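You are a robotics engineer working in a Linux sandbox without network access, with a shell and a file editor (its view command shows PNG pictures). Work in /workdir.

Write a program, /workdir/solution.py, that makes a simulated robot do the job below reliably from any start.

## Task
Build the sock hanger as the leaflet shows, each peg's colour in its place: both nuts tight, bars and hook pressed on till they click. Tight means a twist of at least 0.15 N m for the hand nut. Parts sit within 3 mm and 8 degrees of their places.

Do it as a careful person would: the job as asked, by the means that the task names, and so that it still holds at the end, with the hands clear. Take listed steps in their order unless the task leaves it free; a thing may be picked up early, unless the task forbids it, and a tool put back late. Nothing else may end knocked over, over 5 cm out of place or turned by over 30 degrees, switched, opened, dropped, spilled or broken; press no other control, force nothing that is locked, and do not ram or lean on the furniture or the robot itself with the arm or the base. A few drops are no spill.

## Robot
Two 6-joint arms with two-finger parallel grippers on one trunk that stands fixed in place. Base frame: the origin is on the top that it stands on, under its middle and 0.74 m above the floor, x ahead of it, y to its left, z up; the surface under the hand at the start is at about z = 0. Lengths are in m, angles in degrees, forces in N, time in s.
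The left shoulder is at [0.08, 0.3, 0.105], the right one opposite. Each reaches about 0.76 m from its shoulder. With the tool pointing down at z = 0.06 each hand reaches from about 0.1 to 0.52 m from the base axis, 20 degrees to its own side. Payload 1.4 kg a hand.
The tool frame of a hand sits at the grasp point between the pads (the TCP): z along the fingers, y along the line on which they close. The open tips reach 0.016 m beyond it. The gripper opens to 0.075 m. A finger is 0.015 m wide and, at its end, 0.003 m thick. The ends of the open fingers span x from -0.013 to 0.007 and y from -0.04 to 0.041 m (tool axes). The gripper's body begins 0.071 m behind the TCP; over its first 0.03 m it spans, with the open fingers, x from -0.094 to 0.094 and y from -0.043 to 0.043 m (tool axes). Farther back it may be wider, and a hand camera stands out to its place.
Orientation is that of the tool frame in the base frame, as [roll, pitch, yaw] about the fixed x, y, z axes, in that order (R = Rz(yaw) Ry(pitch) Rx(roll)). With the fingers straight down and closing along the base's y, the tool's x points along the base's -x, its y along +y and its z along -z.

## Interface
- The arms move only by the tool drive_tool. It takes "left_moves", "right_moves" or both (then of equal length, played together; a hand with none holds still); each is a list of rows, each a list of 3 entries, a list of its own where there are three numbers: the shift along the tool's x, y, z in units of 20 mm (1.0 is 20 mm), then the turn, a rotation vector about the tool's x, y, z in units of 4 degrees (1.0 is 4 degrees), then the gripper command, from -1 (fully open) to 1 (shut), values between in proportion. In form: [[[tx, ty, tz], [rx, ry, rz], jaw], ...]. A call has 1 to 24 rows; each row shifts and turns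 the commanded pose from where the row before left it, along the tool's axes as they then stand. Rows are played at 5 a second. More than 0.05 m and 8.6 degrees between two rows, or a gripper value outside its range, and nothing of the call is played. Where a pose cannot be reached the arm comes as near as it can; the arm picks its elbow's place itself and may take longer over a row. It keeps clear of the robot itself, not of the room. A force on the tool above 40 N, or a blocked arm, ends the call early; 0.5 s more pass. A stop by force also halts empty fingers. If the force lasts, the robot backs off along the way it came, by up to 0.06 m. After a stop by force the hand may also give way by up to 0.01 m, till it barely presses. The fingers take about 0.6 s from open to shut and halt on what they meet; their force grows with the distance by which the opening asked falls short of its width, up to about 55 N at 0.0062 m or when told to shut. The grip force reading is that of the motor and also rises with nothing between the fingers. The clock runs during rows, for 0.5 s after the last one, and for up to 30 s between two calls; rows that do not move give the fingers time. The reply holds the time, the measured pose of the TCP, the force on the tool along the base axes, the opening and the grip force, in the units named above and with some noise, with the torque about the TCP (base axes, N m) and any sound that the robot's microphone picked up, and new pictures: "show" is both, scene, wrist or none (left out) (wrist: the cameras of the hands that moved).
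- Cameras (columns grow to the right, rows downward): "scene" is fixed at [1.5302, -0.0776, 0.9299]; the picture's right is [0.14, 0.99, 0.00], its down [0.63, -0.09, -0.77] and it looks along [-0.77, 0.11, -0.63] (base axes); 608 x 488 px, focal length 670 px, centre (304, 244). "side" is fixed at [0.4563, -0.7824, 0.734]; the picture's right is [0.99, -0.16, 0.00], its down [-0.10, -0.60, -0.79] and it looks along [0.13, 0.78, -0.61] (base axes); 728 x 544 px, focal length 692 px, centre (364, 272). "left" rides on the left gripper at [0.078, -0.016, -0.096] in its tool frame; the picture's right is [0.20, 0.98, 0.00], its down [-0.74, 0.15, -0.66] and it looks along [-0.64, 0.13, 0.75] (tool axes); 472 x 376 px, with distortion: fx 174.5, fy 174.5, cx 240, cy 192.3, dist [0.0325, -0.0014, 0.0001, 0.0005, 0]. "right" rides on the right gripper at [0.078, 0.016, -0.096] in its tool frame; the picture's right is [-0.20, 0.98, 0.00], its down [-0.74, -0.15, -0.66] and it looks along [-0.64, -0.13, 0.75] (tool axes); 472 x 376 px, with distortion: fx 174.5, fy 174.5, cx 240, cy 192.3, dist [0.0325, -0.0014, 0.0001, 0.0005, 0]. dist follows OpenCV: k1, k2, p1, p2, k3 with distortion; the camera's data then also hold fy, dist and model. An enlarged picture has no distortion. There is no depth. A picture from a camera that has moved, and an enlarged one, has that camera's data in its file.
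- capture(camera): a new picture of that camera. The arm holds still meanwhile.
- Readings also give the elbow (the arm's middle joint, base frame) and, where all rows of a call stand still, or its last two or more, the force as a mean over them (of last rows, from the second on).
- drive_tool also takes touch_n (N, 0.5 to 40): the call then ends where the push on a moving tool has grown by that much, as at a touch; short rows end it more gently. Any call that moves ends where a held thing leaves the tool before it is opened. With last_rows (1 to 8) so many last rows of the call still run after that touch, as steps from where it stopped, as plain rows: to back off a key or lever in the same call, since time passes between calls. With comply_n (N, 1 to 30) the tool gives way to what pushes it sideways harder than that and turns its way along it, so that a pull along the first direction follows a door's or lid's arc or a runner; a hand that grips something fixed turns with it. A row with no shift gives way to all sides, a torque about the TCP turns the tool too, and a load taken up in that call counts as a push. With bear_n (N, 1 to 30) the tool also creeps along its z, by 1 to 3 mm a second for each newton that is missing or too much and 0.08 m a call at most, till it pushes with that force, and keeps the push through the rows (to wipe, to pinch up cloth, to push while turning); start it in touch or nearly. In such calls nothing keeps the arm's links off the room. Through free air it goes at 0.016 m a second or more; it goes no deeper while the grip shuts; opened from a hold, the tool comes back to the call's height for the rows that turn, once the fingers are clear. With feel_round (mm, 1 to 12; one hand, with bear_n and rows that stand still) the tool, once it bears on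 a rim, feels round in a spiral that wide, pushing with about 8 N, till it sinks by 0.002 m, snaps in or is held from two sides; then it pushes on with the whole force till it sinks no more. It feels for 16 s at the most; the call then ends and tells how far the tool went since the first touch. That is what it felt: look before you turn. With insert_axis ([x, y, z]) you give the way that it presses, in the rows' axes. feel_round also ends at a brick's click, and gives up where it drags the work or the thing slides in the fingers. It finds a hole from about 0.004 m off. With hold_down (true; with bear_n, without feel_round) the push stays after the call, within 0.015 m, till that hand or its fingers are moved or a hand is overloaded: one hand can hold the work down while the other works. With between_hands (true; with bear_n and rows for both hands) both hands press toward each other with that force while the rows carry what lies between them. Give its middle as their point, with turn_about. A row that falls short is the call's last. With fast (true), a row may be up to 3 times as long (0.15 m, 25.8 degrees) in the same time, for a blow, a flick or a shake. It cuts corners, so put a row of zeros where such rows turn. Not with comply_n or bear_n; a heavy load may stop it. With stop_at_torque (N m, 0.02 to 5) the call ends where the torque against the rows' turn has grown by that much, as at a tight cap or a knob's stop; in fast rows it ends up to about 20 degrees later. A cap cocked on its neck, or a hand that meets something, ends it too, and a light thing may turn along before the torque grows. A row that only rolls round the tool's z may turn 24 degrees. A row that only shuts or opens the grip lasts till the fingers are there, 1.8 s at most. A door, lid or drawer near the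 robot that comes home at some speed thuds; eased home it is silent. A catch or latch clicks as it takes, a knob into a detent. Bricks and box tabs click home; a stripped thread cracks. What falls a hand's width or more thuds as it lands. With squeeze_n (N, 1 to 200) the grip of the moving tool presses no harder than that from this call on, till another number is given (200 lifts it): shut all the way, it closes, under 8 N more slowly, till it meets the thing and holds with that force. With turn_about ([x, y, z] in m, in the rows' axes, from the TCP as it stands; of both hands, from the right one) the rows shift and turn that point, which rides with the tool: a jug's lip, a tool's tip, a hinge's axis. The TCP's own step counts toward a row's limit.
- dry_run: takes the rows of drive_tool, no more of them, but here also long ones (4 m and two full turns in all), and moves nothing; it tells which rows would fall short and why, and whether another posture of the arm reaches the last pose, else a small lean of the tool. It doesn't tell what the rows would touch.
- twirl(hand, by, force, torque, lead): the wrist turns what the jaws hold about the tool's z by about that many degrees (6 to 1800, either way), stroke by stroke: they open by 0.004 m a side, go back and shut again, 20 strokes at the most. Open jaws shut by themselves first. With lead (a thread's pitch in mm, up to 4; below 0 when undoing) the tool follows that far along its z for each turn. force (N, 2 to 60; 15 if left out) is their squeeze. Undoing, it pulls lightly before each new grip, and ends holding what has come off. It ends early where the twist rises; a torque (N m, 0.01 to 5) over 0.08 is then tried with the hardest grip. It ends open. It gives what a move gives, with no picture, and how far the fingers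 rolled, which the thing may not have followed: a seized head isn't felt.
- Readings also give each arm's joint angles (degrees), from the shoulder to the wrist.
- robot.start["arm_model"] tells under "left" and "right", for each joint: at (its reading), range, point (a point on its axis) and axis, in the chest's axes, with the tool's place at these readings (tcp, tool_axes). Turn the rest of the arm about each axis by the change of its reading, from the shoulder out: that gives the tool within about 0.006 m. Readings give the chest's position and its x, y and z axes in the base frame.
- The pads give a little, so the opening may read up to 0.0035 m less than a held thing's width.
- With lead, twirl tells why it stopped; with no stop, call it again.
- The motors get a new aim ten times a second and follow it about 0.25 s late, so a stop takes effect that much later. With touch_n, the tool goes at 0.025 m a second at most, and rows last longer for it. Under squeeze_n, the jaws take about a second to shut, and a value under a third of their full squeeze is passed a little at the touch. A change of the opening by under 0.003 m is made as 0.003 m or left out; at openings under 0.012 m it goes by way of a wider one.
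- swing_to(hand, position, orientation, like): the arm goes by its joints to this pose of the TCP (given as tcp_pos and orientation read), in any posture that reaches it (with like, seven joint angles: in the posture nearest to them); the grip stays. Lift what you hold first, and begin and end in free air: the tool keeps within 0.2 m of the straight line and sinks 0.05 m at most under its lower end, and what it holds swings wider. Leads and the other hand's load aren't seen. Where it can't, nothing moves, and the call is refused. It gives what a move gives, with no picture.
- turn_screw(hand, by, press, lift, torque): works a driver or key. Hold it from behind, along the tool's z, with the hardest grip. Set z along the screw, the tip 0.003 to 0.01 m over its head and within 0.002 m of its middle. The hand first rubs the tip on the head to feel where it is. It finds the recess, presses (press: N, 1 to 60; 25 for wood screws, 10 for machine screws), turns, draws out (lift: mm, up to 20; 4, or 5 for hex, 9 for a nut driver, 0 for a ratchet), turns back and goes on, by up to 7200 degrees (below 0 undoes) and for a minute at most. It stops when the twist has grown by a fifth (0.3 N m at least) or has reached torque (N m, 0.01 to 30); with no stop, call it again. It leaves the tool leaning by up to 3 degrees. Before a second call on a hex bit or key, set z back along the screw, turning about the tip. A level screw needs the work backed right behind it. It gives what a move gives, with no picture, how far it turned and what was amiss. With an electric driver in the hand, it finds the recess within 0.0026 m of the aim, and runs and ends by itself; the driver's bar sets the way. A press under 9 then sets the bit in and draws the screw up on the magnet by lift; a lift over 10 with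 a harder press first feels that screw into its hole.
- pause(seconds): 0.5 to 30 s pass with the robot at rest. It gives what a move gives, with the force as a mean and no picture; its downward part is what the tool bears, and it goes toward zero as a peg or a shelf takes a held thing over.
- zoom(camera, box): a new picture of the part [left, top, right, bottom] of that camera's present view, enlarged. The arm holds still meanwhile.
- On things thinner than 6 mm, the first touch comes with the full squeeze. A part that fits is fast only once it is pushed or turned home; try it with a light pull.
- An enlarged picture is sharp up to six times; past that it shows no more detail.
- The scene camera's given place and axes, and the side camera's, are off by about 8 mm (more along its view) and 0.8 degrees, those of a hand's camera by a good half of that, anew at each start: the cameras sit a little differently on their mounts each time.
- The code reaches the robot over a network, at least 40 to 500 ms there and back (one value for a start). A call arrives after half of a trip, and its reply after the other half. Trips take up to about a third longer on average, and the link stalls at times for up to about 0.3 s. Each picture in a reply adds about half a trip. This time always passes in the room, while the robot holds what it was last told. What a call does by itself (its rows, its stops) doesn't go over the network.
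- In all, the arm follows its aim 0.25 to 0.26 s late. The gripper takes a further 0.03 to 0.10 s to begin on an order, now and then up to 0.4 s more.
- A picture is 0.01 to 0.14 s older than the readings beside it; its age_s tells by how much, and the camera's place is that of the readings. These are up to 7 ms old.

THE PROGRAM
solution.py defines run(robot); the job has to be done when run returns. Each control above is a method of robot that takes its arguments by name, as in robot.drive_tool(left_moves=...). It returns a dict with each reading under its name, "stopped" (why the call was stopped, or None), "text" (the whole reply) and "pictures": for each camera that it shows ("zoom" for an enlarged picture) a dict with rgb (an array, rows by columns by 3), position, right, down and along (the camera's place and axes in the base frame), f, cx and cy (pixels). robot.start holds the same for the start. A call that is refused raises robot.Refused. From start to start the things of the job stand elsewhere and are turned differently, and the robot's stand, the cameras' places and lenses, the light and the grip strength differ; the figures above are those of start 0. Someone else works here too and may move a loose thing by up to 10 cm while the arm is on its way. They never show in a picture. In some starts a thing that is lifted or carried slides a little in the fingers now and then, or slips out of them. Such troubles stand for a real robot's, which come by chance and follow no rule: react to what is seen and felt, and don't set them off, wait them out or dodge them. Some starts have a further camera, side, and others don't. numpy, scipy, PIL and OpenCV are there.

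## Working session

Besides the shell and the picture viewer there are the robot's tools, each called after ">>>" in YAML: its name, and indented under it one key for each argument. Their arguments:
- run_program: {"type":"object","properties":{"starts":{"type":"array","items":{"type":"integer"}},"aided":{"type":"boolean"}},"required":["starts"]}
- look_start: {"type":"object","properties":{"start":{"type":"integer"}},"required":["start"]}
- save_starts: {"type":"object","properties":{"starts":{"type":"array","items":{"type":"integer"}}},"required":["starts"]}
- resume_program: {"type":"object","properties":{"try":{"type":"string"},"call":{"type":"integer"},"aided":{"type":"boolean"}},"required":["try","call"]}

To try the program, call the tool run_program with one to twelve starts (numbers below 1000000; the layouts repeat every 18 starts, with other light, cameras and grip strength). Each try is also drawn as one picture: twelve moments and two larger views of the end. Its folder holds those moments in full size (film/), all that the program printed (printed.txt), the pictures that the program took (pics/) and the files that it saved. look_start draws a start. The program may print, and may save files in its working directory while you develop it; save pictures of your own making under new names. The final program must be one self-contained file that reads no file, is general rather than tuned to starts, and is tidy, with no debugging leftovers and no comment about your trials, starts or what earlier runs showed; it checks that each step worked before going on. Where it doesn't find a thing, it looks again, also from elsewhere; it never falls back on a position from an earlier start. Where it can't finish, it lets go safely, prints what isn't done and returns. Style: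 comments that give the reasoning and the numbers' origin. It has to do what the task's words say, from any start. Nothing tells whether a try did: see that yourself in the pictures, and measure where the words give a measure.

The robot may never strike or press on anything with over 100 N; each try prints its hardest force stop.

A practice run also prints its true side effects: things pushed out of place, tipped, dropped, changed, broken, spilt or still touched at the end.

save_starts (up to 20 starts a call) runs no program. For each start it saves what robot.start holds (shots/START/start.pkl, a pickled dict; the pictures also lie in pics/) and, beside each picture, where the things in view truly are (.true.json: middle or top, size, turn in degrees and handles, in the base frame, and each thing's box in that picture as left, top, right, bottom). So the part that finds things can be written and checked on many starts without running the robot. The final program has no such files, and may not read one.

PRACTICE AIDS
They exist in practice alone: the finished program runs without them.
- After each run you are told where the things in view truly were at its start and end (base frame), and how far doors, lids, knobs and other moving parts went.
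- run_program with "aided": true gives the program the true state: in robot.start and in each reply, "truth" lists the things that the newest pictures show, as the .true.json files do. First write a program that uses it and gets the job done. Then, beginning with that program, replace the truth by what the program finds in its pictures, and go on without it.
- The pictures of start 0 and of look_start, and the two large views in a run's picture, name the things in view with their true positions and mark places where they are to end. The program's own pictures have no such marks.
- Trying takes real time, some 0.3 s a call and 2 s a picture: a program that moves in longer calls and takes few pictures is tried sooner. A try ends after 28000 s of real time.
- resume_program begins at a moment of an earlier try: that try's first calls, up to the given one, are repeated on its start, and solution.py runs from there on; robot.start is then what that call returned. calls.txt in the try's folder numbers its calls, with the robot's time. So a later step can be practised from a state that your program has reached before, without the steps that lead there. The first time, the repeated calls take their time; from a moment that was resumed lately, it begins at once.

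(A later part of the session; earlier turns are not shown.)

>>> run_program:
  starts: [0,1,2,3,5,8,9,10,13,14,15,17]

```text
start 0: the program ran to its end; ended at 385 s after 340 calls; force stops 0; side effects: none; picture: runs/044_start0/film.png
truly, at the start (base frame, m): hanging peg middle [0.387, 0.187, 0.055], turned 135.0 degrees; hanging peg middle [0.29, 0.089, 0.055], turned 135.0 degrees; hanging peg middle [0.324, 0.185, 0.055], turned 135.0 degrees; hanging peg middle [0.42, 0.219, 0.055], turned 135.0 degrees; hanging peg middle [0.322, 0.122, 0.055], turned 135.0 degrees; hanging peg middle [0.356, 0.218, 0.055], turned 135.0 degrees; hanging peg middle [0.259, 0.12, 0.055], turned 135.0 degrees; hanging peg middle [0.355, 0.154, 0.055], turned 135.0 degrees; hanging peg middle [0.389, 0.25, 0.055], turned 135.0 degrees; hanging peg middle [0.291, 0.153, 0.055], turned 135.0 degrees; hanger post middle [0.318, 0.269, 0.038], turned -135.0 degrees; cross bar middle [0.761, -0.252, 0.027], turned 135.0 degrees; cross bar middle [0.732, -0.223, 0.027], turned 135.0 degrees; cross bar middle [0.703, -0.194, 0.027], turned 135.0 degrees; cross bar middle [0.674, -0.165, 0.027], turned 135.0 degrees; hand nut middle [0.608, 0.042, 0.019], turned 135.0 degrees
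truly, at the end (base frame, m): hanging peg middle [0.388, 0.186, 0.055], turned 135.0 degrees; hanging peg middle [0.29, 0.089, 0.055], turned 135.0 degrees; hanging peg middle [0.324, 0.184, 0.055], turned 135.0 degrees; hanging peg middle [0.42, 0.218, 0.055], turned 135.0 degrees; hanging peg middle [0.323, 0.121, 0.055], turned 135.0 degrees; hanging peg middle [0.357, 0.217, 0.055], turned 135.0 degrees; hanging peg middle [0.259, 0.12, 0.055], turned 134.0 degrees; hanging peg middle [0.355, 0.153, 0.055], turned 135.0 degrees; hanging peg middle [0.389, 0.249, 0.055], turned 135.0 degrees; hanging peg middle [0.292, 0.152, 0.055], turned 135.0 degrees; hanger post middle [0.318, 0.268, 0.038], turned -135.0 degrees; cross bar middle [0.61, -0.105, 0.095], turned 135.0 degrees; cross bar middle [0.571, -0.066, 0.095], turned 135.0 degrees; cross bar middle [0.458, 0.048, 0.096], turned 132.0 degrees; cross bar middle [0.42, 0.087, 0.095], turned 135.0 degrees; hand nut middle [0.607, 0.041, 0.019], turned 135.0 degrees
the bar is not where it was
the bar is not where it was
the bar is not where it was
the bar is not where it was
[340 384s] locate bar 1.36 [-80.05  -0.86  88.32   1.52   0.11   0.23]
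[340 384s] Traceback (most recent call last):
  File "solution.py", line 2763, in run
    try: fn(rb)
         ~~^^^^
  File "solution.py", line 2849, in main
    stages(c)
    ~~~~~~^^^
  File "solution.py", line 2845, in stages
    if n not in skip: t=time.process_time(); f(); checkpoint(c,n); say('cpu',round(time.process_time()-t))
                                             ~^^
  File "solution.py", line 2593, in press_bars
    self.press_home(team)
    ~~~~~~~~~~~~~~~^^^^^^
  File "solution.py", line 2587, in press_home
    raise Trouble('no click was heard')
<run_path>.Trouble: no click was heard

start 1: the program ran to its end; ended at 1791 s after 1162 calls; force stops 0; side effects: none; picture: runs/044_start1/film.png
truly, at the start (base frame, m): hanging peg middle [0.387, 0.187, 0.055], turned 135.0 degrees; hanging peg middle [0.29, 0.089, 0.055], turned 135.0 degrees; hanging peg middle [0.324, 0.185, 0.055], turned 135.0 degrees; hanging peg middle [0.42, 0.219, 0.055], turned 135.0 degrees; hanging peg middle [0.322, 0.122, 0.055], turned 135.0 degrees; hanging peg middle [0.356, 0.218, 0.055], turned 135.0 degrees; hanging peg middle [0.259, 0.12, 0.055], turned 135.0 degrees; hanging peg middle [0.355, 0.154, 0.055], turned 135.0 degrees; hanging peg middle [0.389, 0.25, 0.055], turned 135.0 degrees; hanging peg middle [0.291, 0.153, 0.055], turned 135.0 degrees; hanger post middle [0.318, 0.269, 0.038], turned -135.0 degrees; cross bar middle [0.761, -0.252, 0.027], turned 135.0 degrees; cross bar middle [0.732, -0.223, 0.027], turned 135.0 degrees; cross bar middle [0.703, -0.194, 0.027], turned 135.0 degrees; cross bar middle [0.674, -0.165, 0.027], turned 135.0 degrees; hand nut middle [0.608, 0.042, 0.019], turned 135.0 degrees
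truly, at the end (base frame, m): hanging peg middle [0.362, 0.031, 0.081], turned 135.0 degrees; hanging peg middle [0.551, -0.16, 0.081], turned 134.0 degrees; hanging peg middle [0.669, -0.046, 0.081], turned 134.0 degrees; hanging peg middle [0.479, 0.147, 0.081], turned 135.0 degrees; hanging peg middle [0.4, -0.007, 0.081], turned 134.0 degrees; hanging peg middle [0.63, -0.007, 0.081], turned 135.0 degrees; hanging peg middle [0.512, -0.121, 0.081], turned 134.0 degrees; hanging peg middle [0.518, 0.107, 0.081], turned 134.0 degrees; hanging peg middle [0.395, 0.114, 0.067], turned 134.0 degrees; hanging peg middle [0.634, -0.128, 0.067], turned 135.0 degrees; hanger post middle [0.515, -0.007, 0.117], turned -46.0 degrees; cross bar middle [0.61, -0.103, 0.095], turned 134.0 degrees; cross bar middle [0.571, -0.064, 0.095], turned 134.0 degrees; cross bar middle [0.459, 0.05, 0.095], turned 134.0 degrees; cross bar middle [0.42, 0.089, 0.095], turned 135.0 degrees; hand nut middle [0.488, 0.02, 0.106], turned 144.0 degrees
the leaflet slipped from the fingers
the bar slipped from the fingers
the red slipped from the fingers
[1162 1789s] checkpoint end
[1162 1789s] cpu 1

start 2: the program ran to its end; ended at 1485 s after 1042 calls; force stops 0; side effects: none; picture: runs/044_start2/film.png
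truly, at the start (base frame, m): hanging peg middle [0.387, 0.187, 0.055], turned 135.0 degrees; hanging peg middle [0.29, 0.089, 0.055], turned 135.0 degrees; hanging peg middle [0.324, 0.185, 0.055], turned 135.0 degrees; hanging peg middle [0.42, 0.219, 0.055], turned 135.0 degrees; hanging peg middle [0.322, 0.122, 0.055], turned 135.0 degrees; hanging peg middle [0.356, 0.218, 0.055], turned 135.0 degrees; hanging peg middle [0.259, 0.12, 0.055], turned 135.0 degrees; hanging peg middle [0.355, 0.154, 0.055], turned 135.0 degrees; hanging peg middle [0.389, 0.25, 0.055], turned 135.0 degrees; hanging peg middle [0.291, 0.153, 0.055], turned 135.0 degrees; hanger post middle [0.318, 0.269, 0.038], turned -135.0 degrees; cross bar middle [0.761, -0.252, 0.027], turned 135.0 degrees; cross bar middle [0.732, -0.223, 0.027], turned 135.0 degrees; cross bar middle [0.703, -0.194, 0.027], turned 135.0 degrees; cross bar middle [0.674, -0.165, 0.027], turned 135.0 degrees; hand nut middle [0.608, 0.042, 0.019], turned 135.0 degrees
truly, at the end (base frame, m): hanging peg middle [0.36, 0.03, 0.081], turned 135.0 degrees; hanging peg middle [0.548, -0.162, 0.081], turned 134.0 degrees; hanging peg middle [0.667, -0.048, 0.081], turned 135.0 degrees; hanging peg middle [0.478, 0.145, 0.081], turned 134.0 degrees; hanging peg middle [0.398, -0.009, 0.081], turned 134.0 degrees; hanging peg middle [0.628, -0.009, 0.081], turned 134.0 degrees; hanging peg middle [0.511, -0.123, 0.081], turned 134.0 degrees; hanging peg middle [0.516, 0.106, 0.081], turned 134.0 degrees; hanging peg middle [0.394, 0.113, 0.067], turned 134.0 degrees; hanging peg middle [0.632, -0.13, 0.067], turned 135.0 degrees; hanger post middle [0.513, -0.009, 0.117], turned 134.0 degrees; cross bar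 middle [0.608, -0.105, 0.095], turned 134.0 degrees; cross bar middle [0.569, -0.066, 0.095], turned 134.0 degrees; cross bar middle [0.457, 0.048, 0.095], turned 134.0 degrees; cross bar middle [0.419, 0.088, 0.095], turned 134.0 degrees; hand nut middle [0.487, 0.018, 0.106], turned 151.0 degrees
[1042 1484s] checkpoint end
[1042 1484s] cpu 1

start 3: the program ran to its end; ended at 1366 s after 1013 calls; force stops 0; side effects: none; picture: runs/044_start3/film.png
truly, at the start (base frame, m): hanging peg middle [0.387, 0.187, 0.055], turned 135.0 degrees; hanging peg middle [0.29, 0.089, 0.055], turned 135.0 degrees; hanging peg middle [0.324, 0.185, 0.055], turned 135.0 degrees; hanging peg middle [0.42, 0.219, 0.055], turned 135.0 degrees; hanging peg middle [0.322, 0.122, 0.055], turned 135.0 degrees; hanging peg middle [0.356, 0.218, 0.055], turned 135.0 degrees; hanging peg middle [0.259, 0.12, 0.055], turned 135.0 degrees; hanging peg middle [0.355, 0.154, 0.055], turned 135.0 degrees; hanging peg middle [0.389, 0.25, 0.055], turned 135.0 degrees; hanging peg middle [0.291, 0.153, 0.055], turned 135.0 degrees; hanger post middle [0.318, 0.269, 0.038], turned -135.0 degrees; cross bar middle [0.761, -0.252, 0.027], turned 135.0 degrees; cross bar middle [0.732, -0.223, 0.027], turned 135.0 degrees; cross bar middle [0.703, -0.194, 0.027], turned 135.0 degrees; cross bar middle [0.674, -0.165, 0.027], turned 135.0 degrees; hand nut middle [0.608, 0.042, 0.019], turned 135.0 degrees
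truly, at the end (base frame, m): hanging peg middle [0.36, 0.028, 0.081], turned 135.0 degrees; hanging peg middle [0.549, -0.164, 0.081], turned 135.0 degrees; hanging peg middle [0.666, -0.049, 0.081], turned 134.0 degrees; hanging peg middle [0.476, 0.143, 0.081], turned 135.0 degrees; hanging peg middle [0.511, -0.125, 0.081], turned 134.0 degrees; hanging peg middle [0.515, 0.104, 0.081], turned 134.0 degrees; hanging peg middle [0.627, -0.01, 0.081], turned 135.0 degrees; hanging peg middle [0.398, -0.011, 0.081], turned 135.0 degrees; hanging peg middle [0.394, 0.111, 0.067], turned 134.0 degrees; hanging peg middle [0.632, -0.132, 0.067], turned 137.0 degrees; hanger post middle [0.513, -0.01, 0.117], turned -45.0 degrees; cross bar middle [0.607, -0.107, 0.095], turned 135.0 degrees; cross bar middle [0.569, -0.067, 0.095], turned 135.0 degrees; cross bar middle [0.457, 0.047, 0.095], turned 134.0 degrees; cross bar middle [0.418, 0.086, 0.095], turned 135.0 degrees; hand nut middle [0.486, 0.017, 0.106], turned 147.0 degrees
the leaflet is not where it was
[1013 1366s] leaflet 0.9290780141843972
[1013 1366s] Traceback (most recent call last):
  File "solution.py", line 2763, in run
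    try: fn(rb)
         ~~^^^^
  File "solution.py", line 2849, in main
    stages(c)
    ~~~~~~^^^
  File "solution.py", line 2845, in stages
    if n not in skip: t=time.process_time(); f(); checkpoint(c,n); say('cpu',round(time.process_time()-t))
                                             ~^^
  File "solution.py", line 2552, in return_leaflet
    self.move_leaflet([self.leaflet_home, self.leaflet_home @ shift(y=-0.09) @ straighter @ shift(y=0.09)])
    ~~~~~~~~~~~~~~~~~^^^^^^^^^^^^^^^^^^^^^^^^^^^^^^^^^^^^^^^^^^^^^^^^^^^^^^^^^^^^^^^^^^^^^^^^^^^^^^^^^^^^^^
  File "solution.py", line 2533, in move_leaflet
    raise Trouble('the leaflet could not be moved')
<run_path>.Trouble: the leaflet could not be moved

start 5: the program ran to its end; ended at 1363 s after 1008 calls; force stops 0; side effects: none; picture: runs/044_start5/film.png
truly, at the start (base frame, m): hanging peg middle [0.387, 0.187, 0.055], turned 135.0 degrees; hanging peg middle [0.29, 0.089, 0.055], turned 135.0 degrees; hanging peg middle [0.324, 0.185, 0.055], turned 135.0 degrees; hanging peg middle [0.42, 0.219, 0.055], turned 135.0 degrees; hanging peg middle [0.322, 0.122, 0.055], turned 135.0 degrees; hanging peg middle [0.356, 0.218, 0.055], turned 135.0 degrees; hanging peg middle [0.259, 0.12, 0.055], turned 135.0 degrees; hanging peg middle [0.355, 0.154, 0.055], turned 135.0 degrees; hanging peg middle [0.389, 0.25, 0.055], turned 135.0 degrees; hanging peg middle [0.291, 0.153, 0.055], turned 135.0 degrees; hanger post middle [0.318, 0.269, 0.038], turned -135.0 degrees; cross bar middle [0.761, -0.252, 0.027], turned 135.0 degrees; cross bar middle [0.732, -0.223, 0.027], turned 135.0 degrees; cross bar middle [0.703, -0.194, 0.027], turned 135.0 degrees; cross bar middle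 [0.674, -0.165, 0.027], turned 135.0 degrees; hand nut middle [0.608, 0.042, 0.019], turned 135.0 degrees
truly, at the end (base frame, m): hanging peg middle [0.361, 0.032, 0.081], turned 135.0 degrees; hanging peg middle [0.548, -0.16, 0.081], turned 134.0 degrees; hanging peg middle [0.667, -0.047, 0.081], turned 135.0 degrees; hanging peg middle [0.478, 0.147, 0.081], turned 136.0 degrees; hanging peg middle [0.4, -0.008, 0.081], turned 135.0 degrees; hanging peg middle [0.628, -0.007, 0.081], turned 134.0 degrees; hanging peg middle [0.511, -0.121, 0.081], turned 134.0 degrees; hanging peg middle [0.516, 0.108, 0.081], turned 135.0 degrees; hanging peg middle [0.395, 0.114, 0.067], turned 134.0 degrees; hanging peg middle [0.633, -0.128, 0.067], turned 134.0 degrees; hanger post middle [0.513, -0.007, 0.117], turned 135.0 degrees; cross bar middle [0.608, -0.103, 0.095], turned 134.0 degrees; cross bar middle [0.57, -0.064, 0.095], turned 134.0 degrees; cross bar middle [0.458, 0.05, 0.095], turned 135.0 degrees; cross bar middle [0.419, 0.09, 0.095], turned 135.0 degrees; hand nut middle [0.487, 0.02, 0.106], turned 111.0 degrees
[1008 1362s] checkpoint end
[1008 1362s] cpu 1

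start 8: the program ran to its end; ended at 1552 s after 1012 calls; force stops 0; side effects: none; picture: runs/044_start8/film.png
truly, at the start (base frame, m): hanging peg middle [0.387, 0.187, 0.055], turned 135.0 degrees; hanging peg middle [0.29, 0.089, 0.055], turned 135.0 degrees; hanging peg middle [0.324, 0.185, 0.055], turned 135.0 degrees; hanging peg middle [0.42, 0.219, 0.055], turned 135.0 degrees; hanging peg middle [0.322, 0.122, 0.055], turned 135.0 degrees; hanging peg middle [0.356, 0.218, 0.055], turned 135.0 degrees; hanging peg middle [0.259, 0.12, 0.055], turned 135.0 degrees; hanging peg middle [0.355, 0.154, 0.055], turned 135.0 degrees; hanging peg middle [0.389, 0.25, 0.055], turned 135.0 degrees; hanging peg middle [0.291, 0.153, 0.055], turned 135.0 degrees; hanger post middle [0.318, 0.269, 0.038], turned -135.0 degrees; cross bar middle [0.761, -0.252, 0.027], turned 135.0 degrees; cross bar middle [0.732, -0.223, 0.027], turned 135.0 degrees; cross bar middle [0.703, -0.194, 0.027], turned 135.0 degrees; cross bar middle [0.674, -0.165, 0.027], turned 135.0 degrees; hand nut middle [0.608, 0.042, 0.019], turned 135.0 degrees
truly, at the end (base frame, m): hanging peg middle [0.36, 0.03, 0.081], turned 135.0 degrees; hanging peg middle [0.55, -0.162, 0.081], turned 135.0 degrees; hanging peg middle [0.666, -0.047, 0.081], turned 134.0 degrees; hanging peg middle [0.477, 0.145, 0.081], turned 134.0 degrees; hanging peg middle [0.511, -0.123, 0.081], turned 135.0 degrees; hanging peg middle [0.516, 0.106, 0.081], turned 134.0 degrees; hanging peg middle [0.628, -0.008, 0.081], turned 135.0 degrees; hanging peg middle [0.398, -0.009, 0.081], turned 134.0 degrees; hanging peg middle [0.394, 0.112, 0.067], turned 134.0 degrees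; hanging peg middle [0.633, -0.129, 0.067], turned 135.0 degrees; hanger post middle [0.514, -0.008, 0.117], turned 135.0 degrees; cross bar middle [0.608, -0.104, 0.095], turned 135.0 degrees; cross bar middle [0.57, -0.065, 0.095], turned 135.0 degrees; cross bar middle [0.457, 0.049, 0.095], turned 134.0 degrees; cross bar middle [0.419, 0.088, 0.095], turned 134.0 degrees; hand nut middle [0.487, 0.019, 0.106], turned 138.0 degrees
[1012 1550s] checkpoint end
[1012 1550s] cpu 1

start 9: the program ran to its end; ended at 1858 s after 1013 calls; force stops 0; side effects: none; picture: runs/044_start9/film.png
truly, at the start (base frame, m): hanging peg middle [0.388, 0.187, 0.055], turned 135.0 degrees; hanging peg middle [0.29, 0.089, 0.055], turned 135.0 degrees; hanging peg middle [0.324, 0.186, 0.055], turned 135.0 degrees; hanging peg middle [0.42, 0.219, 0.055], turned 135.0 degrees; hanging peg middle [0.323, 0.122, 0.055], turned 135.0 degrees; hanging peg middle [0.357, 0.218, 0.055], turned 135.0 degrees; hanging peg middle [0.259, 0.121, 0.055], turned 135.0 degrees; hanging peg middle [0.355, 0.154, 0.055], turned 135.0 degrees; hanging peg middle [0.389, 0.251, 0.055], turned 135.0 degrees; hanging peg middle [0.292, 0.153, 0.055], turned 135.0 degrees; hanger post middle [0.319, 0.269, 0.038], turned -135.0 degrees; cross bar middle [0.761, -0.252, 0.027], turned 135.0 degrees; cross bar middle [0.732, -0.223, 0.027], turned 135.0 degrees; cross bar middle [0.703, -0.194, 0.027], turned 135.0 degrees; cross bar middle [0.674, -0.165, 0.027], turned 135.0 degrees; hand nut middle [0.608, 0.043, 0.019], turned 135.0 degrees
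truly, at the end (base frame, m): hanging peg middle [0.36, 0.031, 0.081], turned 134.0 degrees; hanging peg middle [0.547, -0.162, 0.081], turned 134.0 degrees; hanging peg middle [0.666, -0.049, 0.081], turned 133.0 degrees; hanging peg middle [0.477, 0.145, 0.081], turned 134.0 degrees; hanging peg middle [0.397, -0.008, 0.081], turned 133.0 degrees; hanging peg middle [0.627, -0.009, 0.081], turned 134.0 degrees; hanging peg middle [0.51, -0.123, 0.081], turned 135.0 degrees; hanging peg middle [0.516, 0.105, 0.081], turned 133.0 degrees; hanging peg middle [0.394, 0.113, 0.067], turned 134.0 degrees; hanging peg middle [0.631, -0.13, 0.067], turned 134.0 degrees; hanger post middle [0.513, -0.008, 0.117], turned 134.0 degrees; cross bar middle [0.606, -0.105, 0.095], turned 134.0 degrees; cross bar middle [0.568, -0.066, 0.095], turned 134.0 degrees; cross bar middle [0.457, 0.049, 0.095], turned 133.0 degrees; cross bar middle [0.418, 0.088, 0.095], turned 134.0 degrees; hand nut middle [0.486, 0.019, 0.106], turned 146.0 degrees
[1013 1854s] checkpoint end
[1013 1854s] cpu 1

start 10: the program ran to its end; ended at 1352 s after 1020 calls; force stops 0; side effects: none; picture: runs/044_start10/film.png
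truly, at the start (base frame, m): hanging peg middle [0.387, 0.187, 0.055], turned 135.0 degrees; hanging peg middle [0.29, 0.089, 0.055], turned 135.0 degrees; hanging peg middle [0.324, 0.185, 0.055], turned 135.0 degrees; hanging peg middle [0.42, 0.219, 0.055], turned 135.0 degrees; hanging peg middle [0.323, 0.121, 0.055], turned 135.0 degrees; hanging peg middle [0.356, 0.218, 0.055], turned 135.0 degrees; hanging peg middle [0.259, 0.12, 0.055], turned 135.0 degrees; hanging peg middle [0.355, 0.154, 0.055], turned 135.0 degrees; hanging peg middle [0.389, 0.25, 0.055], turned 135.0 degrees; hanging peg middle [0.292, 0.152, 0.055], turned 135.0 degrees; hanger post middle [0.318, 0.269, 0.038], turned -135.0 degrees; cross bar middle [0.761, -0.252, 0.027], turned 135.0 degrees; cross bar middle [0.732, -0.223, 0.027], turned 135.0 degrees; cross bar middle [0.703, -0.194, 0.027], turned 135.0 degrees; cross bar middle [0.674, -0.165, 0.027], turned 135.0 degrees; hand nut middle [0.608, 0.042, 0.019], turned 135.0 degrees
truly, at the end (base frame, m): hanging peg middle [0.362, 0.031, 0.081], turned 135.0 degrees; hanging peg middle [0.551, -0.161, 0.081], turned 135.0 degrees; hanging peg middle [0.668, -0.045, 0.081], turned 135.0 degrees; hanging peg middle [0.478, 0.148, 0.081], turned 135.0 degrees; hanging peg middle [0.4, -0.007, 0.081], turned 134.0 degrees; hanging peg middle [0.629, -0.007, 0.081], turned 134.0 degrees; hanging peg middle [0.512, -0.121, 0.081], turned 134.0 degrees; hanging peg middle [0.517, 0.107, 0.081], turned 134.0 degrees; hanging peg middle [0.395, 0.115, 0.067], turned 135.0 degrees; hanging peg middle [0.634, -0.128, 0.067], turned 135.0 degrees; hanger post middle [0.515, -0.006, 0.117], turned 135.0 degrees; cross bar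 middle [0.609, -0.103, 0.095], turned 135.0 degrees; cross bar middle [0.571, -0.064, 0.095], turned 134.0 degrees; cross bar middle [0.458, 0.05, 0.095], turned 134.0 degrees; cross bar middle [0.42, 0.089, 0.095], turned 135.0 degrees; hand nut middle [0.488, 0.02, 0.106], turned 155.0 degrees
[1020 1351s] checkpoint end
[1020 1351s] cpu 2

start 13: the program ran to its end; ended at 1575 s after 1070 calls; force stops 0; side effects: none; picture: runs/044_start13/film.png
truly, at the start (base frame, m): hanging peg middle [0.387, 0.187, 0.055], turned 135.0 degrees; hanging peg middle [0.29, 0.089, 0.055], turned 135.0 degrees; hanging peg middle [0.324, 0.185, 0.055], turned 135.0 degrees; hanging peg middle [0.42, 0.219, 0.055], turned 135.0 degrees; hanging peg middle [0.322, 0.122, 0.055], turned 135.0 degrees; hanging peg middle [0.356, 0.218, 0.055], turned 135.0 degrees; hanging peg middle [0.259, 0.12, 0.055], turned 135.0 degrees; hanging peg middle [0.355, 0.154, 0.055], turned 135.0 degrees; hanging peg middle [0.389, 0.25, 0.055], turned 135.0 degrees; hanging peg middle [0.291, 0.153, 0.055], turned 135.0 degrees; hanger post middle [0.318, 0.269, 0.038], turned -135.0 degrees; cross bar middle [0.761, -0.252, 0.027], turned 135.0 degrees; cross bar middle [0.732, -0.223, 0.027], turned 135.0 degrees; cross bar middle [0.703, -0.194, 0.027], turned 135.0 degrees; cross bar middle [0.674, -0.165, 0.027], turned 135.0 degrees; hand nut middle [0.608, 0.042, 0.019], turned 135.0 degrees
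truly, at the end (base frame, m): hanging peg middle [0.36, 0.03, 0.081], turned 135.0 degrees; hanging peg middle [0.548, -0.163, 0.081], turned 134.0 degrees; hanging peg middle [0.666, -0.049, 0.081], turned 134.0 degrees; hanging peg middle [0.478, 0.145, 0.081], turned 134.0 degrees; hanging peg middle [0.398, -0.009, 0.081], turned 134.0 degrees; hanging peg middle [0.628, -0.009, 0.081], turned 134.0 degrees; hanging peg middle [0.51, -0.124, 0.081], turned 134.0 degrees; hanging peg middle [0.516, 0.105, 0.081], turned 134.0 degrees; hanging peg middle [0.394, 0.112, 0.067], turned 134.0 degrees; hanging peg middle [0.632, -0.131, 0.067], turned 134.0 degrees; hanger post middle [0.512, -0.009, 0.117], turned -46.0 degrees; cross bar middle [0.607, -0.106, 0.095], turned 134.0 degrees; cross bar middle [0.569, -0.067, 0.095], turned 134.0 degrees; cross bar middle [0.457, 0.048, 0.095], turned 134.0 degrees; cross bar middle [0.419, 0.087, 0.095], turned 135.0 degrees; hand nut middle [0.487, 0.018, 0.106], turned 138.0 degrees
[1070 1573s] checkpoint end
[1070 1573s] cpu 1

start 14: the program ran to its end; ended at 1388 s after 1009 calls; force stops 0; side effects: none; picture: runs/044_start14/film.png
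truly, at the start (base frame, m): hanging peg middle [0.388, 0.186, 0.055], turned 135.0 degrees; hanging peg middle [0.29, 0.089, 0.055], turned 135.0 degrees; hanging peg middle [0.324, 0.185, 0.055], turned 135.0 degrees; hanging peg middle [0.42, 0.219, 0.055], turned 135.0 degrees; hanging peg middle [0.323, 0.121, 0.055], turned 135.0 degrees; hanging peg middle [0.357, 0.217, 0.055], turned 135.0 degrees; hanging peg middle [0.259, 0.12, 0.055], turned 135.0 degrees; hanging peg middle [0.355, 0.154, 0.055], turned 135.0 degrees; hanging peg middle [0.389, 0.25, 0.055], turned 135.0 degrees; hanging peg middle [0.292, 0.152, 0.055], turned 135.0 degrees; hanger post middle [0.318, 0.269, 0.038], turned -135.0 degrees; cross bar middle [0.761, -0.252, 0.027], turned 135.0 degrees; cross bar middle [0.732, -0.223, 0.027], turned 135.0 degrees; cross bar middle [0.703, -0.194, 0.027], turned 135.0 degrees; cross bar middle [0.674, -0.165, 0.027], turned 135.0 degrees; hand nut middle [0.608, 0.042, 0.019], turned 135.0 degrees
truly, at the end (base frame, m): hanging peg middle [0.36, 0.031, 0.081], turned 134.0 degrees; hanging peg middle [0.547, -0.162, 0.081], turned 133.0 degrees; hanging peg middle [0.666, -0.049, 0.081], turned 134.0 degrees; hanging peg middle [0.478, 0.146, 0.081], turned 134.0 degrees; hanging peg middle [0.398, -0.008, 0.081], turned 134.0 degrees; hanging peg middle [0.628, -0.009, 0.081], turned 134.0 degrees; hanging peg middle [0.509, -0.123, 0.081], turned 133.0 degrees; hanging peg middle [0.516, 0.106, 0.081], turned 134.0 degrees; hanging peg middle [0.394, 0.114, 0.067], turned 134.0 degrees; hanging peg middle [0.631, -0.13, 0.067], turned 134.0 degrees; hanger post middle [0.513, -0.008, 0.117], turned 134.0 degrees; cross bar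 middle [0.606, -0.105, 0.095], turned 134.0 degrees; cross bar middle [0.568, -0.066, 0.095], turned 134.0 degrees; cross bar middle [0.457, 0.049, 0.095], turned 134.0 degrees; cross bar middle [0.418, 0.089, 0.095], turned 134.0 degrees; hand nut middle [0.486, 0.019, 0.106], turned 120.0 degrees
[1009 1387s] checkpoint end
[1009 1387s] cpu 1

start 15: the program ran to its end; ended at 1501 s after 1044 calls; force stops 0; side effects: none; picture: runs/044_start15/film.png
truly, at the start (base frame, m): hanging peg middle [0.387, 0.187, 0.055], turned 135.0 degrees; hanging peg middle [0.29, 0.089, 0.055], turned 135.0 degrees; hanging peg middle [0.324, 0.185, 0.055], turned 135.0 degrees; hanging peg middle [0.42, 0.219, 0.055], turned 135.0 degrees; hanging peg middle [0.322, 0.122, 0.055], turned 135.0 degrees; hanging peg middle [0.356, 0.218, 0.055], turned 135.0 degrees; hanging peg middle [0.259, 0.12, 0.055], turned 135.0 degrees; hanging peg middle [0.355, 0.154, 0.055], turned 135.0 degrees; hanging peg middle [0.389, 0.25, 0.055], turned 135.0 degrees; hanging peg middle [0.291, 0.153, 0.055], turned 135.0 degrees; hanger post middle [0.318, 0.269, 0.038], turned -135.0 degrees; cross bar middle [0.761, -0.252, 0.027], turned 135.0 degrees; cross bar middle [0.732, -0.223, 0.027], turned 135.0 degrees; cross bar middle [0.703, -0.194, 0.027], turned 135.0 degrees; cross bar middle [0.674, -0.165, 0.027], turned 135.0 degrees; hand nut middle [0.608, 0.042, 0.019], turned 135.0 degrees
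truly, at the end (base frame, m): hanging peg middle [0.344, 0.047, 0.081], turned 136.0 degrees; hanging peg middle [0.537, -0.14, 0.081], turned 136.0 degrees; hanging peg middle [0.651, -0.022, 0.081], turned 136.0 degrees; hanging peg middle [0.458, 0.166, 0.081], turned 136.0 degrees; hanging peg middle [0.382, 0.01, 0.081], turned 135.0 degrees; hanging peg middle [0.612, 0.016, 0.081], turned 135.0 degrees; hanging peg middle [0.497, -0.101, 0.081], turned 135.0 degrees; hanging peg middle [0.497, 0.128, 0.081], turned 136.0 degrees; hanging peg middle [0.375, 0.131, 0.067], turned 136.0 degrees; hanging peg middle [0.62, -0.105, 0.067], turned 136.0 degrees; hanger post middle [0.497, 0.013, 0.117], turned 136.0 degrees; cross bar middle [0.595, -0.081, 0.095], turned 136.0 degrees; cross bar middle [0.555, -0.042, 0.095], turned 136.0 degrees; cross bar middle [0.44, 0.069, 0.095], turned 136.0 degrees; cross bar middle [0.4, 0.107, 0.095], turned 136.0 degrees; hand nut middle [0.47, 0.04, 0.106], turned 138.0 degrees
[1044 1499s] checkpoint end
[1044 1499s] cpu 1

start 17: the program ran to its end; ended at 1601 s after 1097 calls; force stops 0; side effects: none; picture: runs/044_start17/film.png
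truly, at the start (base frame, m): hanging peg middle [0.387, 0.187, 0.055], turned 135.0 degrees; hanging peg middle [0.29, 0.089, 0.055], turned 135.0 degrees; hanging peg middle [0.324, 0.185, 0.055], turned 135.0 degrees; hanging peg middle [0.42, 0.219, 0.055], turned 135.0 degrees; hanging peg middle [0.322, 0.122, 0.055], turned 135.0 degrees; hanging peg middle [0.356, 0.218, 0.055], turned 135.0 degrees; hanging peg middle [0.259, 0.12, 0.055], turned 135.0 degrees; hanging peg middle [0.355, 0.154, 0.055], turned 135.0 degrees; hanging peg middle [0.389, 0.25, 0.055], turned 135.0 degrees; hanging peg middle [0.291, 0.153, 0.055], turned 135.0 degrees; hanger post middle [0.318, 0.269, 0.038], turned -135.0 degrees; cross bar middle [0.761, -0.252, 0.027], turned 135.0 degrees; cross bar middle [0.732, -0.223, 0.027], turned 135.0 degrees; cross bar middle [0.703, -0.194, 0.027], turned 135.0 degrees; cross bar middle [0.674, -0.165, 0.027], turned 135.0 degrees; hand nut middle [0.608, 0.042, 0.019], turned 135.0 degrees
truly, at the end (base frame, m): hanging peg middle [0.36, 0.032, 0.081], turned 134.0 degrees; hanging peg middle [0.548, -0.163, 0.081], turned 134.0 degrees; hanging peg middle [0.666, -0.048, 0.081], turned 134.0 degrees; hanging peg middle [0.479, 0.145, 0.081], turned 133.0 degrees; hanging peg middle [0.398, -0.007, 0.081], turned 133.0 degrees; hanging peg middle [0.628, -0.009, 0.081], turned 134.0 degrees; hanging peg middle [0.51, -0.123, 0.081], turned 133.0 degrees; hanging peg middle [0.517, 0.106, 0.081], turned 133.0 degrees; hanging peg middle [0.395, 0.114, 0.067], turned 134.0 degrees; hanging peg middle [0.631, -0.131, 0.067], turned 134.0 degrees; hanger post middle [0.514, -0.008, 0.117], turned 134.0 degrees; cross bar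 middle [0.607, -0.106, 0.095], turned 134.0 degrees; cross bar middle [0.569, -0.066, 0.095], turned 134.0 degrees; cross bar middle [0.458, 0.049, 0.095], turned 133.0 degrees; cross bar middle [0.419, 0.089, 0.095], turned 134.0 degrees; hand nut middle [0.487, 0.019, 0.106], turned 142.0 degrees
the bar is not where it was
[1097 1599s] checkpoint end
[1097 1599s] cpu 1
```

```bash
cd /workdir
cat src/85_job.py
```

```text
# ---------------------------------------------------------------- the job

def stations(base, goals, entry=0, drops=(0,)):
    """Ends for a part. Letting it go higher up (mm), to slide down the rest, is a last resort."""
    return [Station(base, goal, entry * MM, drop * MM, drop / 7) for goal in goals for drop in drops]


ANY_TURN = range(0, 360, 20)


class Job(Handling):
    # --- the leaflet

    def see_leaflet(self, arm, doubt):
        leaflet = self.leaflet
        leaflet.cov = doubt
        region = cube(apply(leaflet.world(), leaflet.shape.middle), (0.23, 0.23, 0.16))
        cameras = self.fixed + [arm.camera] * (arm.load is None)
        fit = self.fit([(camera, region) for camera in cameras], [leaflet], self.things, 4 if arm.load is None else 2)
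        say('leaflet', pose_step(KIT, leaflet.world()) * MMD)
        return self.keep(fit, leaflet, 0.55)

    def check_leaflet_held(self, arm):
        """The board is too thin for the jaws' reading to tell, and it may sag in them."""
        doubts = (slid(self.leaflet, 2, 2), slid(self.leaflet, 6, 6) + spread(5, 2), spread(20, 8))
        if not any(self.see_leaflet(arm, doubt) for doubt in doubts) or self.leaflet.world()[2, 3] < 0.008:
            raise Trouble('the leaflet is not seen in the hand')

    def carry_leaflet(self, arm, hold, goal):
        leaflet = self.leaflet
        self.travel(arm, leaflet.T @ hold.hover, hold.opening)
        if not self.see_leaflet(arm, standing(5, 1)):
            raise Trouble('the leaflet is not where it was')
        start = leaflet.T
        if self.leaflet_home is None:
            self.leaflet_home = start
        arm.slide(start @ hold.reach)
        arm.settle(start @ hold.reach, tries=2)
        arm.set_jaws(0, 200)
        self.attach(arm, leaflet, hold)
        arm.bear(-2.75 * UP, apply(leaflet.T, (0, -0.085, 0.08)))  # its weight, at its centre of mass
        arm.slide(self.carrying(arm, shift(z=0.03) @ start), 0.3, free=False)
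        self.check_leaflet_held(arm)
        self.travel(arm, shift(z=0.06) @ goal @ hold.T, pace=0.6, room=0.025, lean=18 * DEG)
        self.check_leaflet_held(arm)
        arm.slide(self.carrying(arm, shift(z=0.02) @ goal), 0.3)
        arm.slide(self.carrying(arm, shift(z=-0.002) @ goal), 0.2, free=False)
        arm.bear()
        arm.nudge(self.carrying(arm, goal), free=False)
        self.detach(arm, ROOM)
        arm.set_jaws(hold.opening)
        leaflet.T = goal.copy()
        arm.slide(arm.hand.T @ inv(hold.T) @ hold.hover)
        if not self.see_leaflet(arm, standing(6, 2)):
            raise Trouble('the leaflet is not where it was left')

    def refind_leaflet(self):
        last, steps = self.leaflet.world(), self.random.standard_normal((60, 3)) * np.linspace(0, 1, 60)[:, None]
        guesses = poses(turns(2, yaw_of(last) + 15 * DEG * steps[:, 2]), (last[:3, 3] + 0.06 * steps) * (1, 1, 0))
        self.things.remove(self.leaflet)
        T = self.find_leaflet(guesses)
        self.leaflet = self.add('leaflet', guesses[0] if T is None else T)
        return T is not None

    def move_leaflet(self, goals):
        arm = self.arms[0]
        ends = [Station(ROOM, goal, 0.045, cost=2 * rank) for rank, goal in enumerate(goals)]
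        self.rest(self.other(arm))
        for attempt in range(4):
            way = self.plan([self.leaflet], ends, HOLDS['leaflet'], arms=[arm])
            if len(way) == 1:
                break
            try:
                self.carry_leaflet(arm, way[3], way[4].goal)
            except Trouble as trouble:
                print(trouble)
                say('TROUBLE', trouble)
                self.put_down(arm)
                if not self.refind_leaflet():
                    continue
            miss = pose_step(way[4].goal, self.leaflet.T)
            if np.linalg.norm(miss[:2]) < 0.02 and abs(miss[5]) < 6 * DEG:
                return
        raise Trouble('the leaflet could not be moved')

    # --- the steps

    def read_leaflet(self):
        for camera in self.fixed:
            self.colours = self.read_colours(camera)
            if self.colours:
                return
        raise Trouble('the leaflet can\'t be read')

    def park_leaflet(self):
        """The leaflet stands between the right arm and the tray, so it waits beside the left arm."""
        self.move_leaflet([pose(rot_z(turn * DEG), apply(self.arms[0].base(), (x, y, 0)) * (1, 1, 0)) @ shift(y=0.085)
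                           for turn, x, y in ((11, 0.152, 0.568), (15, 0.15, 0.575))])

    def return_leaflet(self):
        """If it stood very askew, at the end of the arm's reach, it is set back a little straighter."""
        straighter = pose(rot_z(-0.5 * yaw_of(inv(self.tray.T) @ self.leaflet_home)))
        self.move_leaflet([self.leaflet_home, self.leaflet_home @ shift(y=-0.09) @ straighter @ shift(y=0.09)])
        self.leaflet_home = None

    def set_out_nuts(self):
        """Once the bars are on, an arm gets at a nut only in the gap between the inner bars, on its own side."""
        nuts = self.named('nut', self.tray)
        for x, y in ((20, 100), (0, -100)):
            nut = min(nuts, key=lambda nut: np.hypot(*(nut.T[:2, 3] / MM - (x, y))))
            nuts.remove(nut)
            if np.hypot(*(nut.T[:2, 3] / MM - (x, y))) > 15:
                self.bring([nut], stations(self.tray, places(x, y, MAT_TOP, ANY_TURN)))

    def put_bars(self):
        clues = []
        for x in (-0.02, 0.2):
            clues += self.hand_clues(self.arms[1:], apply(self.tray.T, (x, 0, 0.05)), 0.13, clues)
        self.bars = [self.bring(self.named('bar', self.tray), stations(self.spine, places(x, 0, 0), TENON_HEIGHT, [3]))
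                     for x in (-TENONS[1], -TENONS[0], TENONS[0], TENONS[1])]

    def press_home(self, team):
        for attempt in range(4):
            try:
                self.press(team, 0.5 * (1 + attempt))
                self.refit_tray()
                for arm, part in team.items():
                    part.T[2, 3] = self.ends[part][0].goal[2, 3] if part in self.fast else part.T[2, 3]
                    part.T[:3, :3] = rot_z(round(yaw_of(part.T) / math.pi) * math.pi)
                    self.check(arm, part)
            except Trouble as trouble:
                print(trouble)
                say('TROUBLE', trouble)
                for part in set(team.values()) - self.fast:
                    self.restore(part)
            if self.fast.issuperset(team.values()):
                return
        raise Trouble('no click was heard')

    def press_bars(self):
        """The spine would tip in its cradle if an outer bar were pressed alone."""
        left, right = self.arms
        for team in ({right: self.bars[3], left: self.bars[0]}, {right: self.bars[2]}, {right: self.bars[1]}):
            self.press_home(team)

    def put_post(self):
        self.bring(self.named('post', self.tray), stations(self.spine, places(0, 0, 0), STUD_HEIGHT, [1]))

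    def tighten(self, nut):
        """Runs a nut down in a light grip, counting the turns, and then twists it in a hard one till the
        wrist feels twice the twist that is asked for. The pads hold about 0.01 N m for each newton."""
        def stud():
            return shift(*apply(self.spine.world(), (math.copysign(STUD * MM, nut.T[0, 3]), 0, 0)))

        stroke, arm = max(((self.stroke(arm, nut, stud()[:3, 3]), arm) for arm in self.arms), key=lambda pair: len(pair[0]))
        if len(stroke) < 8:
            raise Trouble('neither arm can turn the nut')
        to_go, stops, squeeze = (nut.T[2, 3] / MM - PLATE - 0.3) * 2 * math.pi, '', 40  # the pitch is 1 mm
        self.rest(self.other(arm))
        self.travel(arm, arm.hover(stud() @ stroke[0]), NUT_OPENING)
        try:
            for count in range(int(10 * 360 / (3 * len(stroke)))):
                if count % 5 == 0 or stops:
                    nut.cov, self.spine.cov = spread((0.3, 0.3, 1), 0.3), spine_doubt()
                    self.keep(self.look(arm, cube(nut.world()[:3, 3], 0.06), [nut, self.spine]))
                    say('nut', nut.T[:3, 3] * 1e3, round(to_go / DEG))
                if to_go > 0:
                    turned, _ = self.turn(arm, stud() @ stroke, 15, 1.25)
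                else:
                    turned, stopped = self.turn(arm, stud() @ stroke, squeeze, 0.8, stop_at_torque=0.3)
                    stops += 'x' if stopped else '-'
                    squeeze += 5 * (to_go < -200 * DEG and not stopped)
                    if stops.endswith('xx') or stops.count('x') == 3:
                        return self.fast.add(nut)
                to_go -= turned
                nut.T[2, 3] = max(PLATE * MM, nut.T[2, 3] - turned / (2 * math.pi) * MM)
        finally:
            self.back_off(arm, NUT_OPENING)
            self.refit_tray()

    def put_nut(self, side):
        ends = stations(self.spine, places(side * STUD, 0, PLATE, ANY_TURN), STUD_HEIGHT - PLATE, [10])
        nut = self.bring(self.named('nut', self.tray), ends)
        for attempt in range(3):
            try:
                self.tighten(nut)
            except Trouble as trouble:
                print(trouble)
                say('TROUBLE', trouble)
                self.restore(nut)
            if nut in self.fast:
                return
        raise Trouble('the nut did not get tight')

    def put_pegs(self, group):
        for x, y in EYES[group]:
            base, goals = self.spine, places(x, 0, 0)
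            if y:
                base = min(self.bars, key=lambda bar: abs(bar.T[0, 3] - x * MM))
                goals = places(0, y * np.sign(base.T[0, 0]), BEAM)
            self.bring(self.named(self.colours[group], self.tray), stations(base, goals, PEG_LENGTH, (4, 11, 18, 25)))

    def put_hook(self):
        ends = stations(self.spine, places(0, 0, COLUMN_TOP, [0]), POST_TOP - COLUMN_TOP, [5])
        self.press_home({self.arms[0]: self.bring(self.named('hook', self.tray), ends)})

    def clear_hands(self):
        for arm in self.arms:
            self.rest(arm)

    def look_over(self):
        """With the hands clear, makes sure that each part is still in its place."""
        self.clear_hands()
        region = apply(self.spine.world(), cube((0, 0, 0.02), (0.19, 0.1, 0.08)))
        self.spine.cov = spread(0.7, (2.5, 0.2, 0.2))
        self.keep(self.fit([(camera, region) for camera in self.fixed], [self.spine], self.kit()))
        for part in self.strays([part for part in self.ends if self.spine in part.chain()], region):
            self.restore(part)
        self.clear_hands()

    def give_up(self):
        """Leaves things as tidy as they can be left."""
        for arm in self.arms:
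            with contextlib.suppress(Trouble):
                if arm.load is not None:
                    (self.put_down if arm.load is self.leaflet else self.unload)(arm)
        with contextlib.suppress(Trouble):
            if self.leaflet_home is not None:
                self.return_leaflet()
        with contextlib.suppress(Trouble):
            self.clear_hands()

    def steps(self):
        """The leaflet goes back before the hook goes on, as the hook would stand in its way."""
        return [('finding the things', self.survey),
                ('reading the leaflet', self.read_leaflet),
                ('moving the leaflet aside', self.park_leaflet),
                ('setting out the nuts', self.set_out_nuts),
                ('setting the bars on the spine', self.put_bars),
                ('pressing the bars home', self.press_bars),
                ('setting the post on the studs', self.put_post),
                ('the first nut', lambda: self.put_nut(1)),
                ('the second nut', lambda: self.put_nut(-1)),
                ('the outer bars\' pegs', lambda: self.put_pegs(0)),
                ('the inner bars\' pegs', lambda: self.put_pegs(1)),
                ('the spine\'s pegs', lambda: self.put_pegs(2)),
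                ('looking the hanger over', self.look_over),
                ('putting the leaflet back', self.return_leaflet),
                ('the hook', self.put_hook),
                ('the last look', self.look_over)]


def run(robot):
    job = Job(robot)
    steps = job.steps()
    try:
        while steps:
            steps[0][1]()
            steps.pop(0)
        print('The hanger is built.')
    except Exception as trouble:  # whatever it is, the hands are not to be left holding something
        print(f'Stopped, as {trouble}. Not done:', ', '.join(what for what, _ in steps))
        job.give_up()
```

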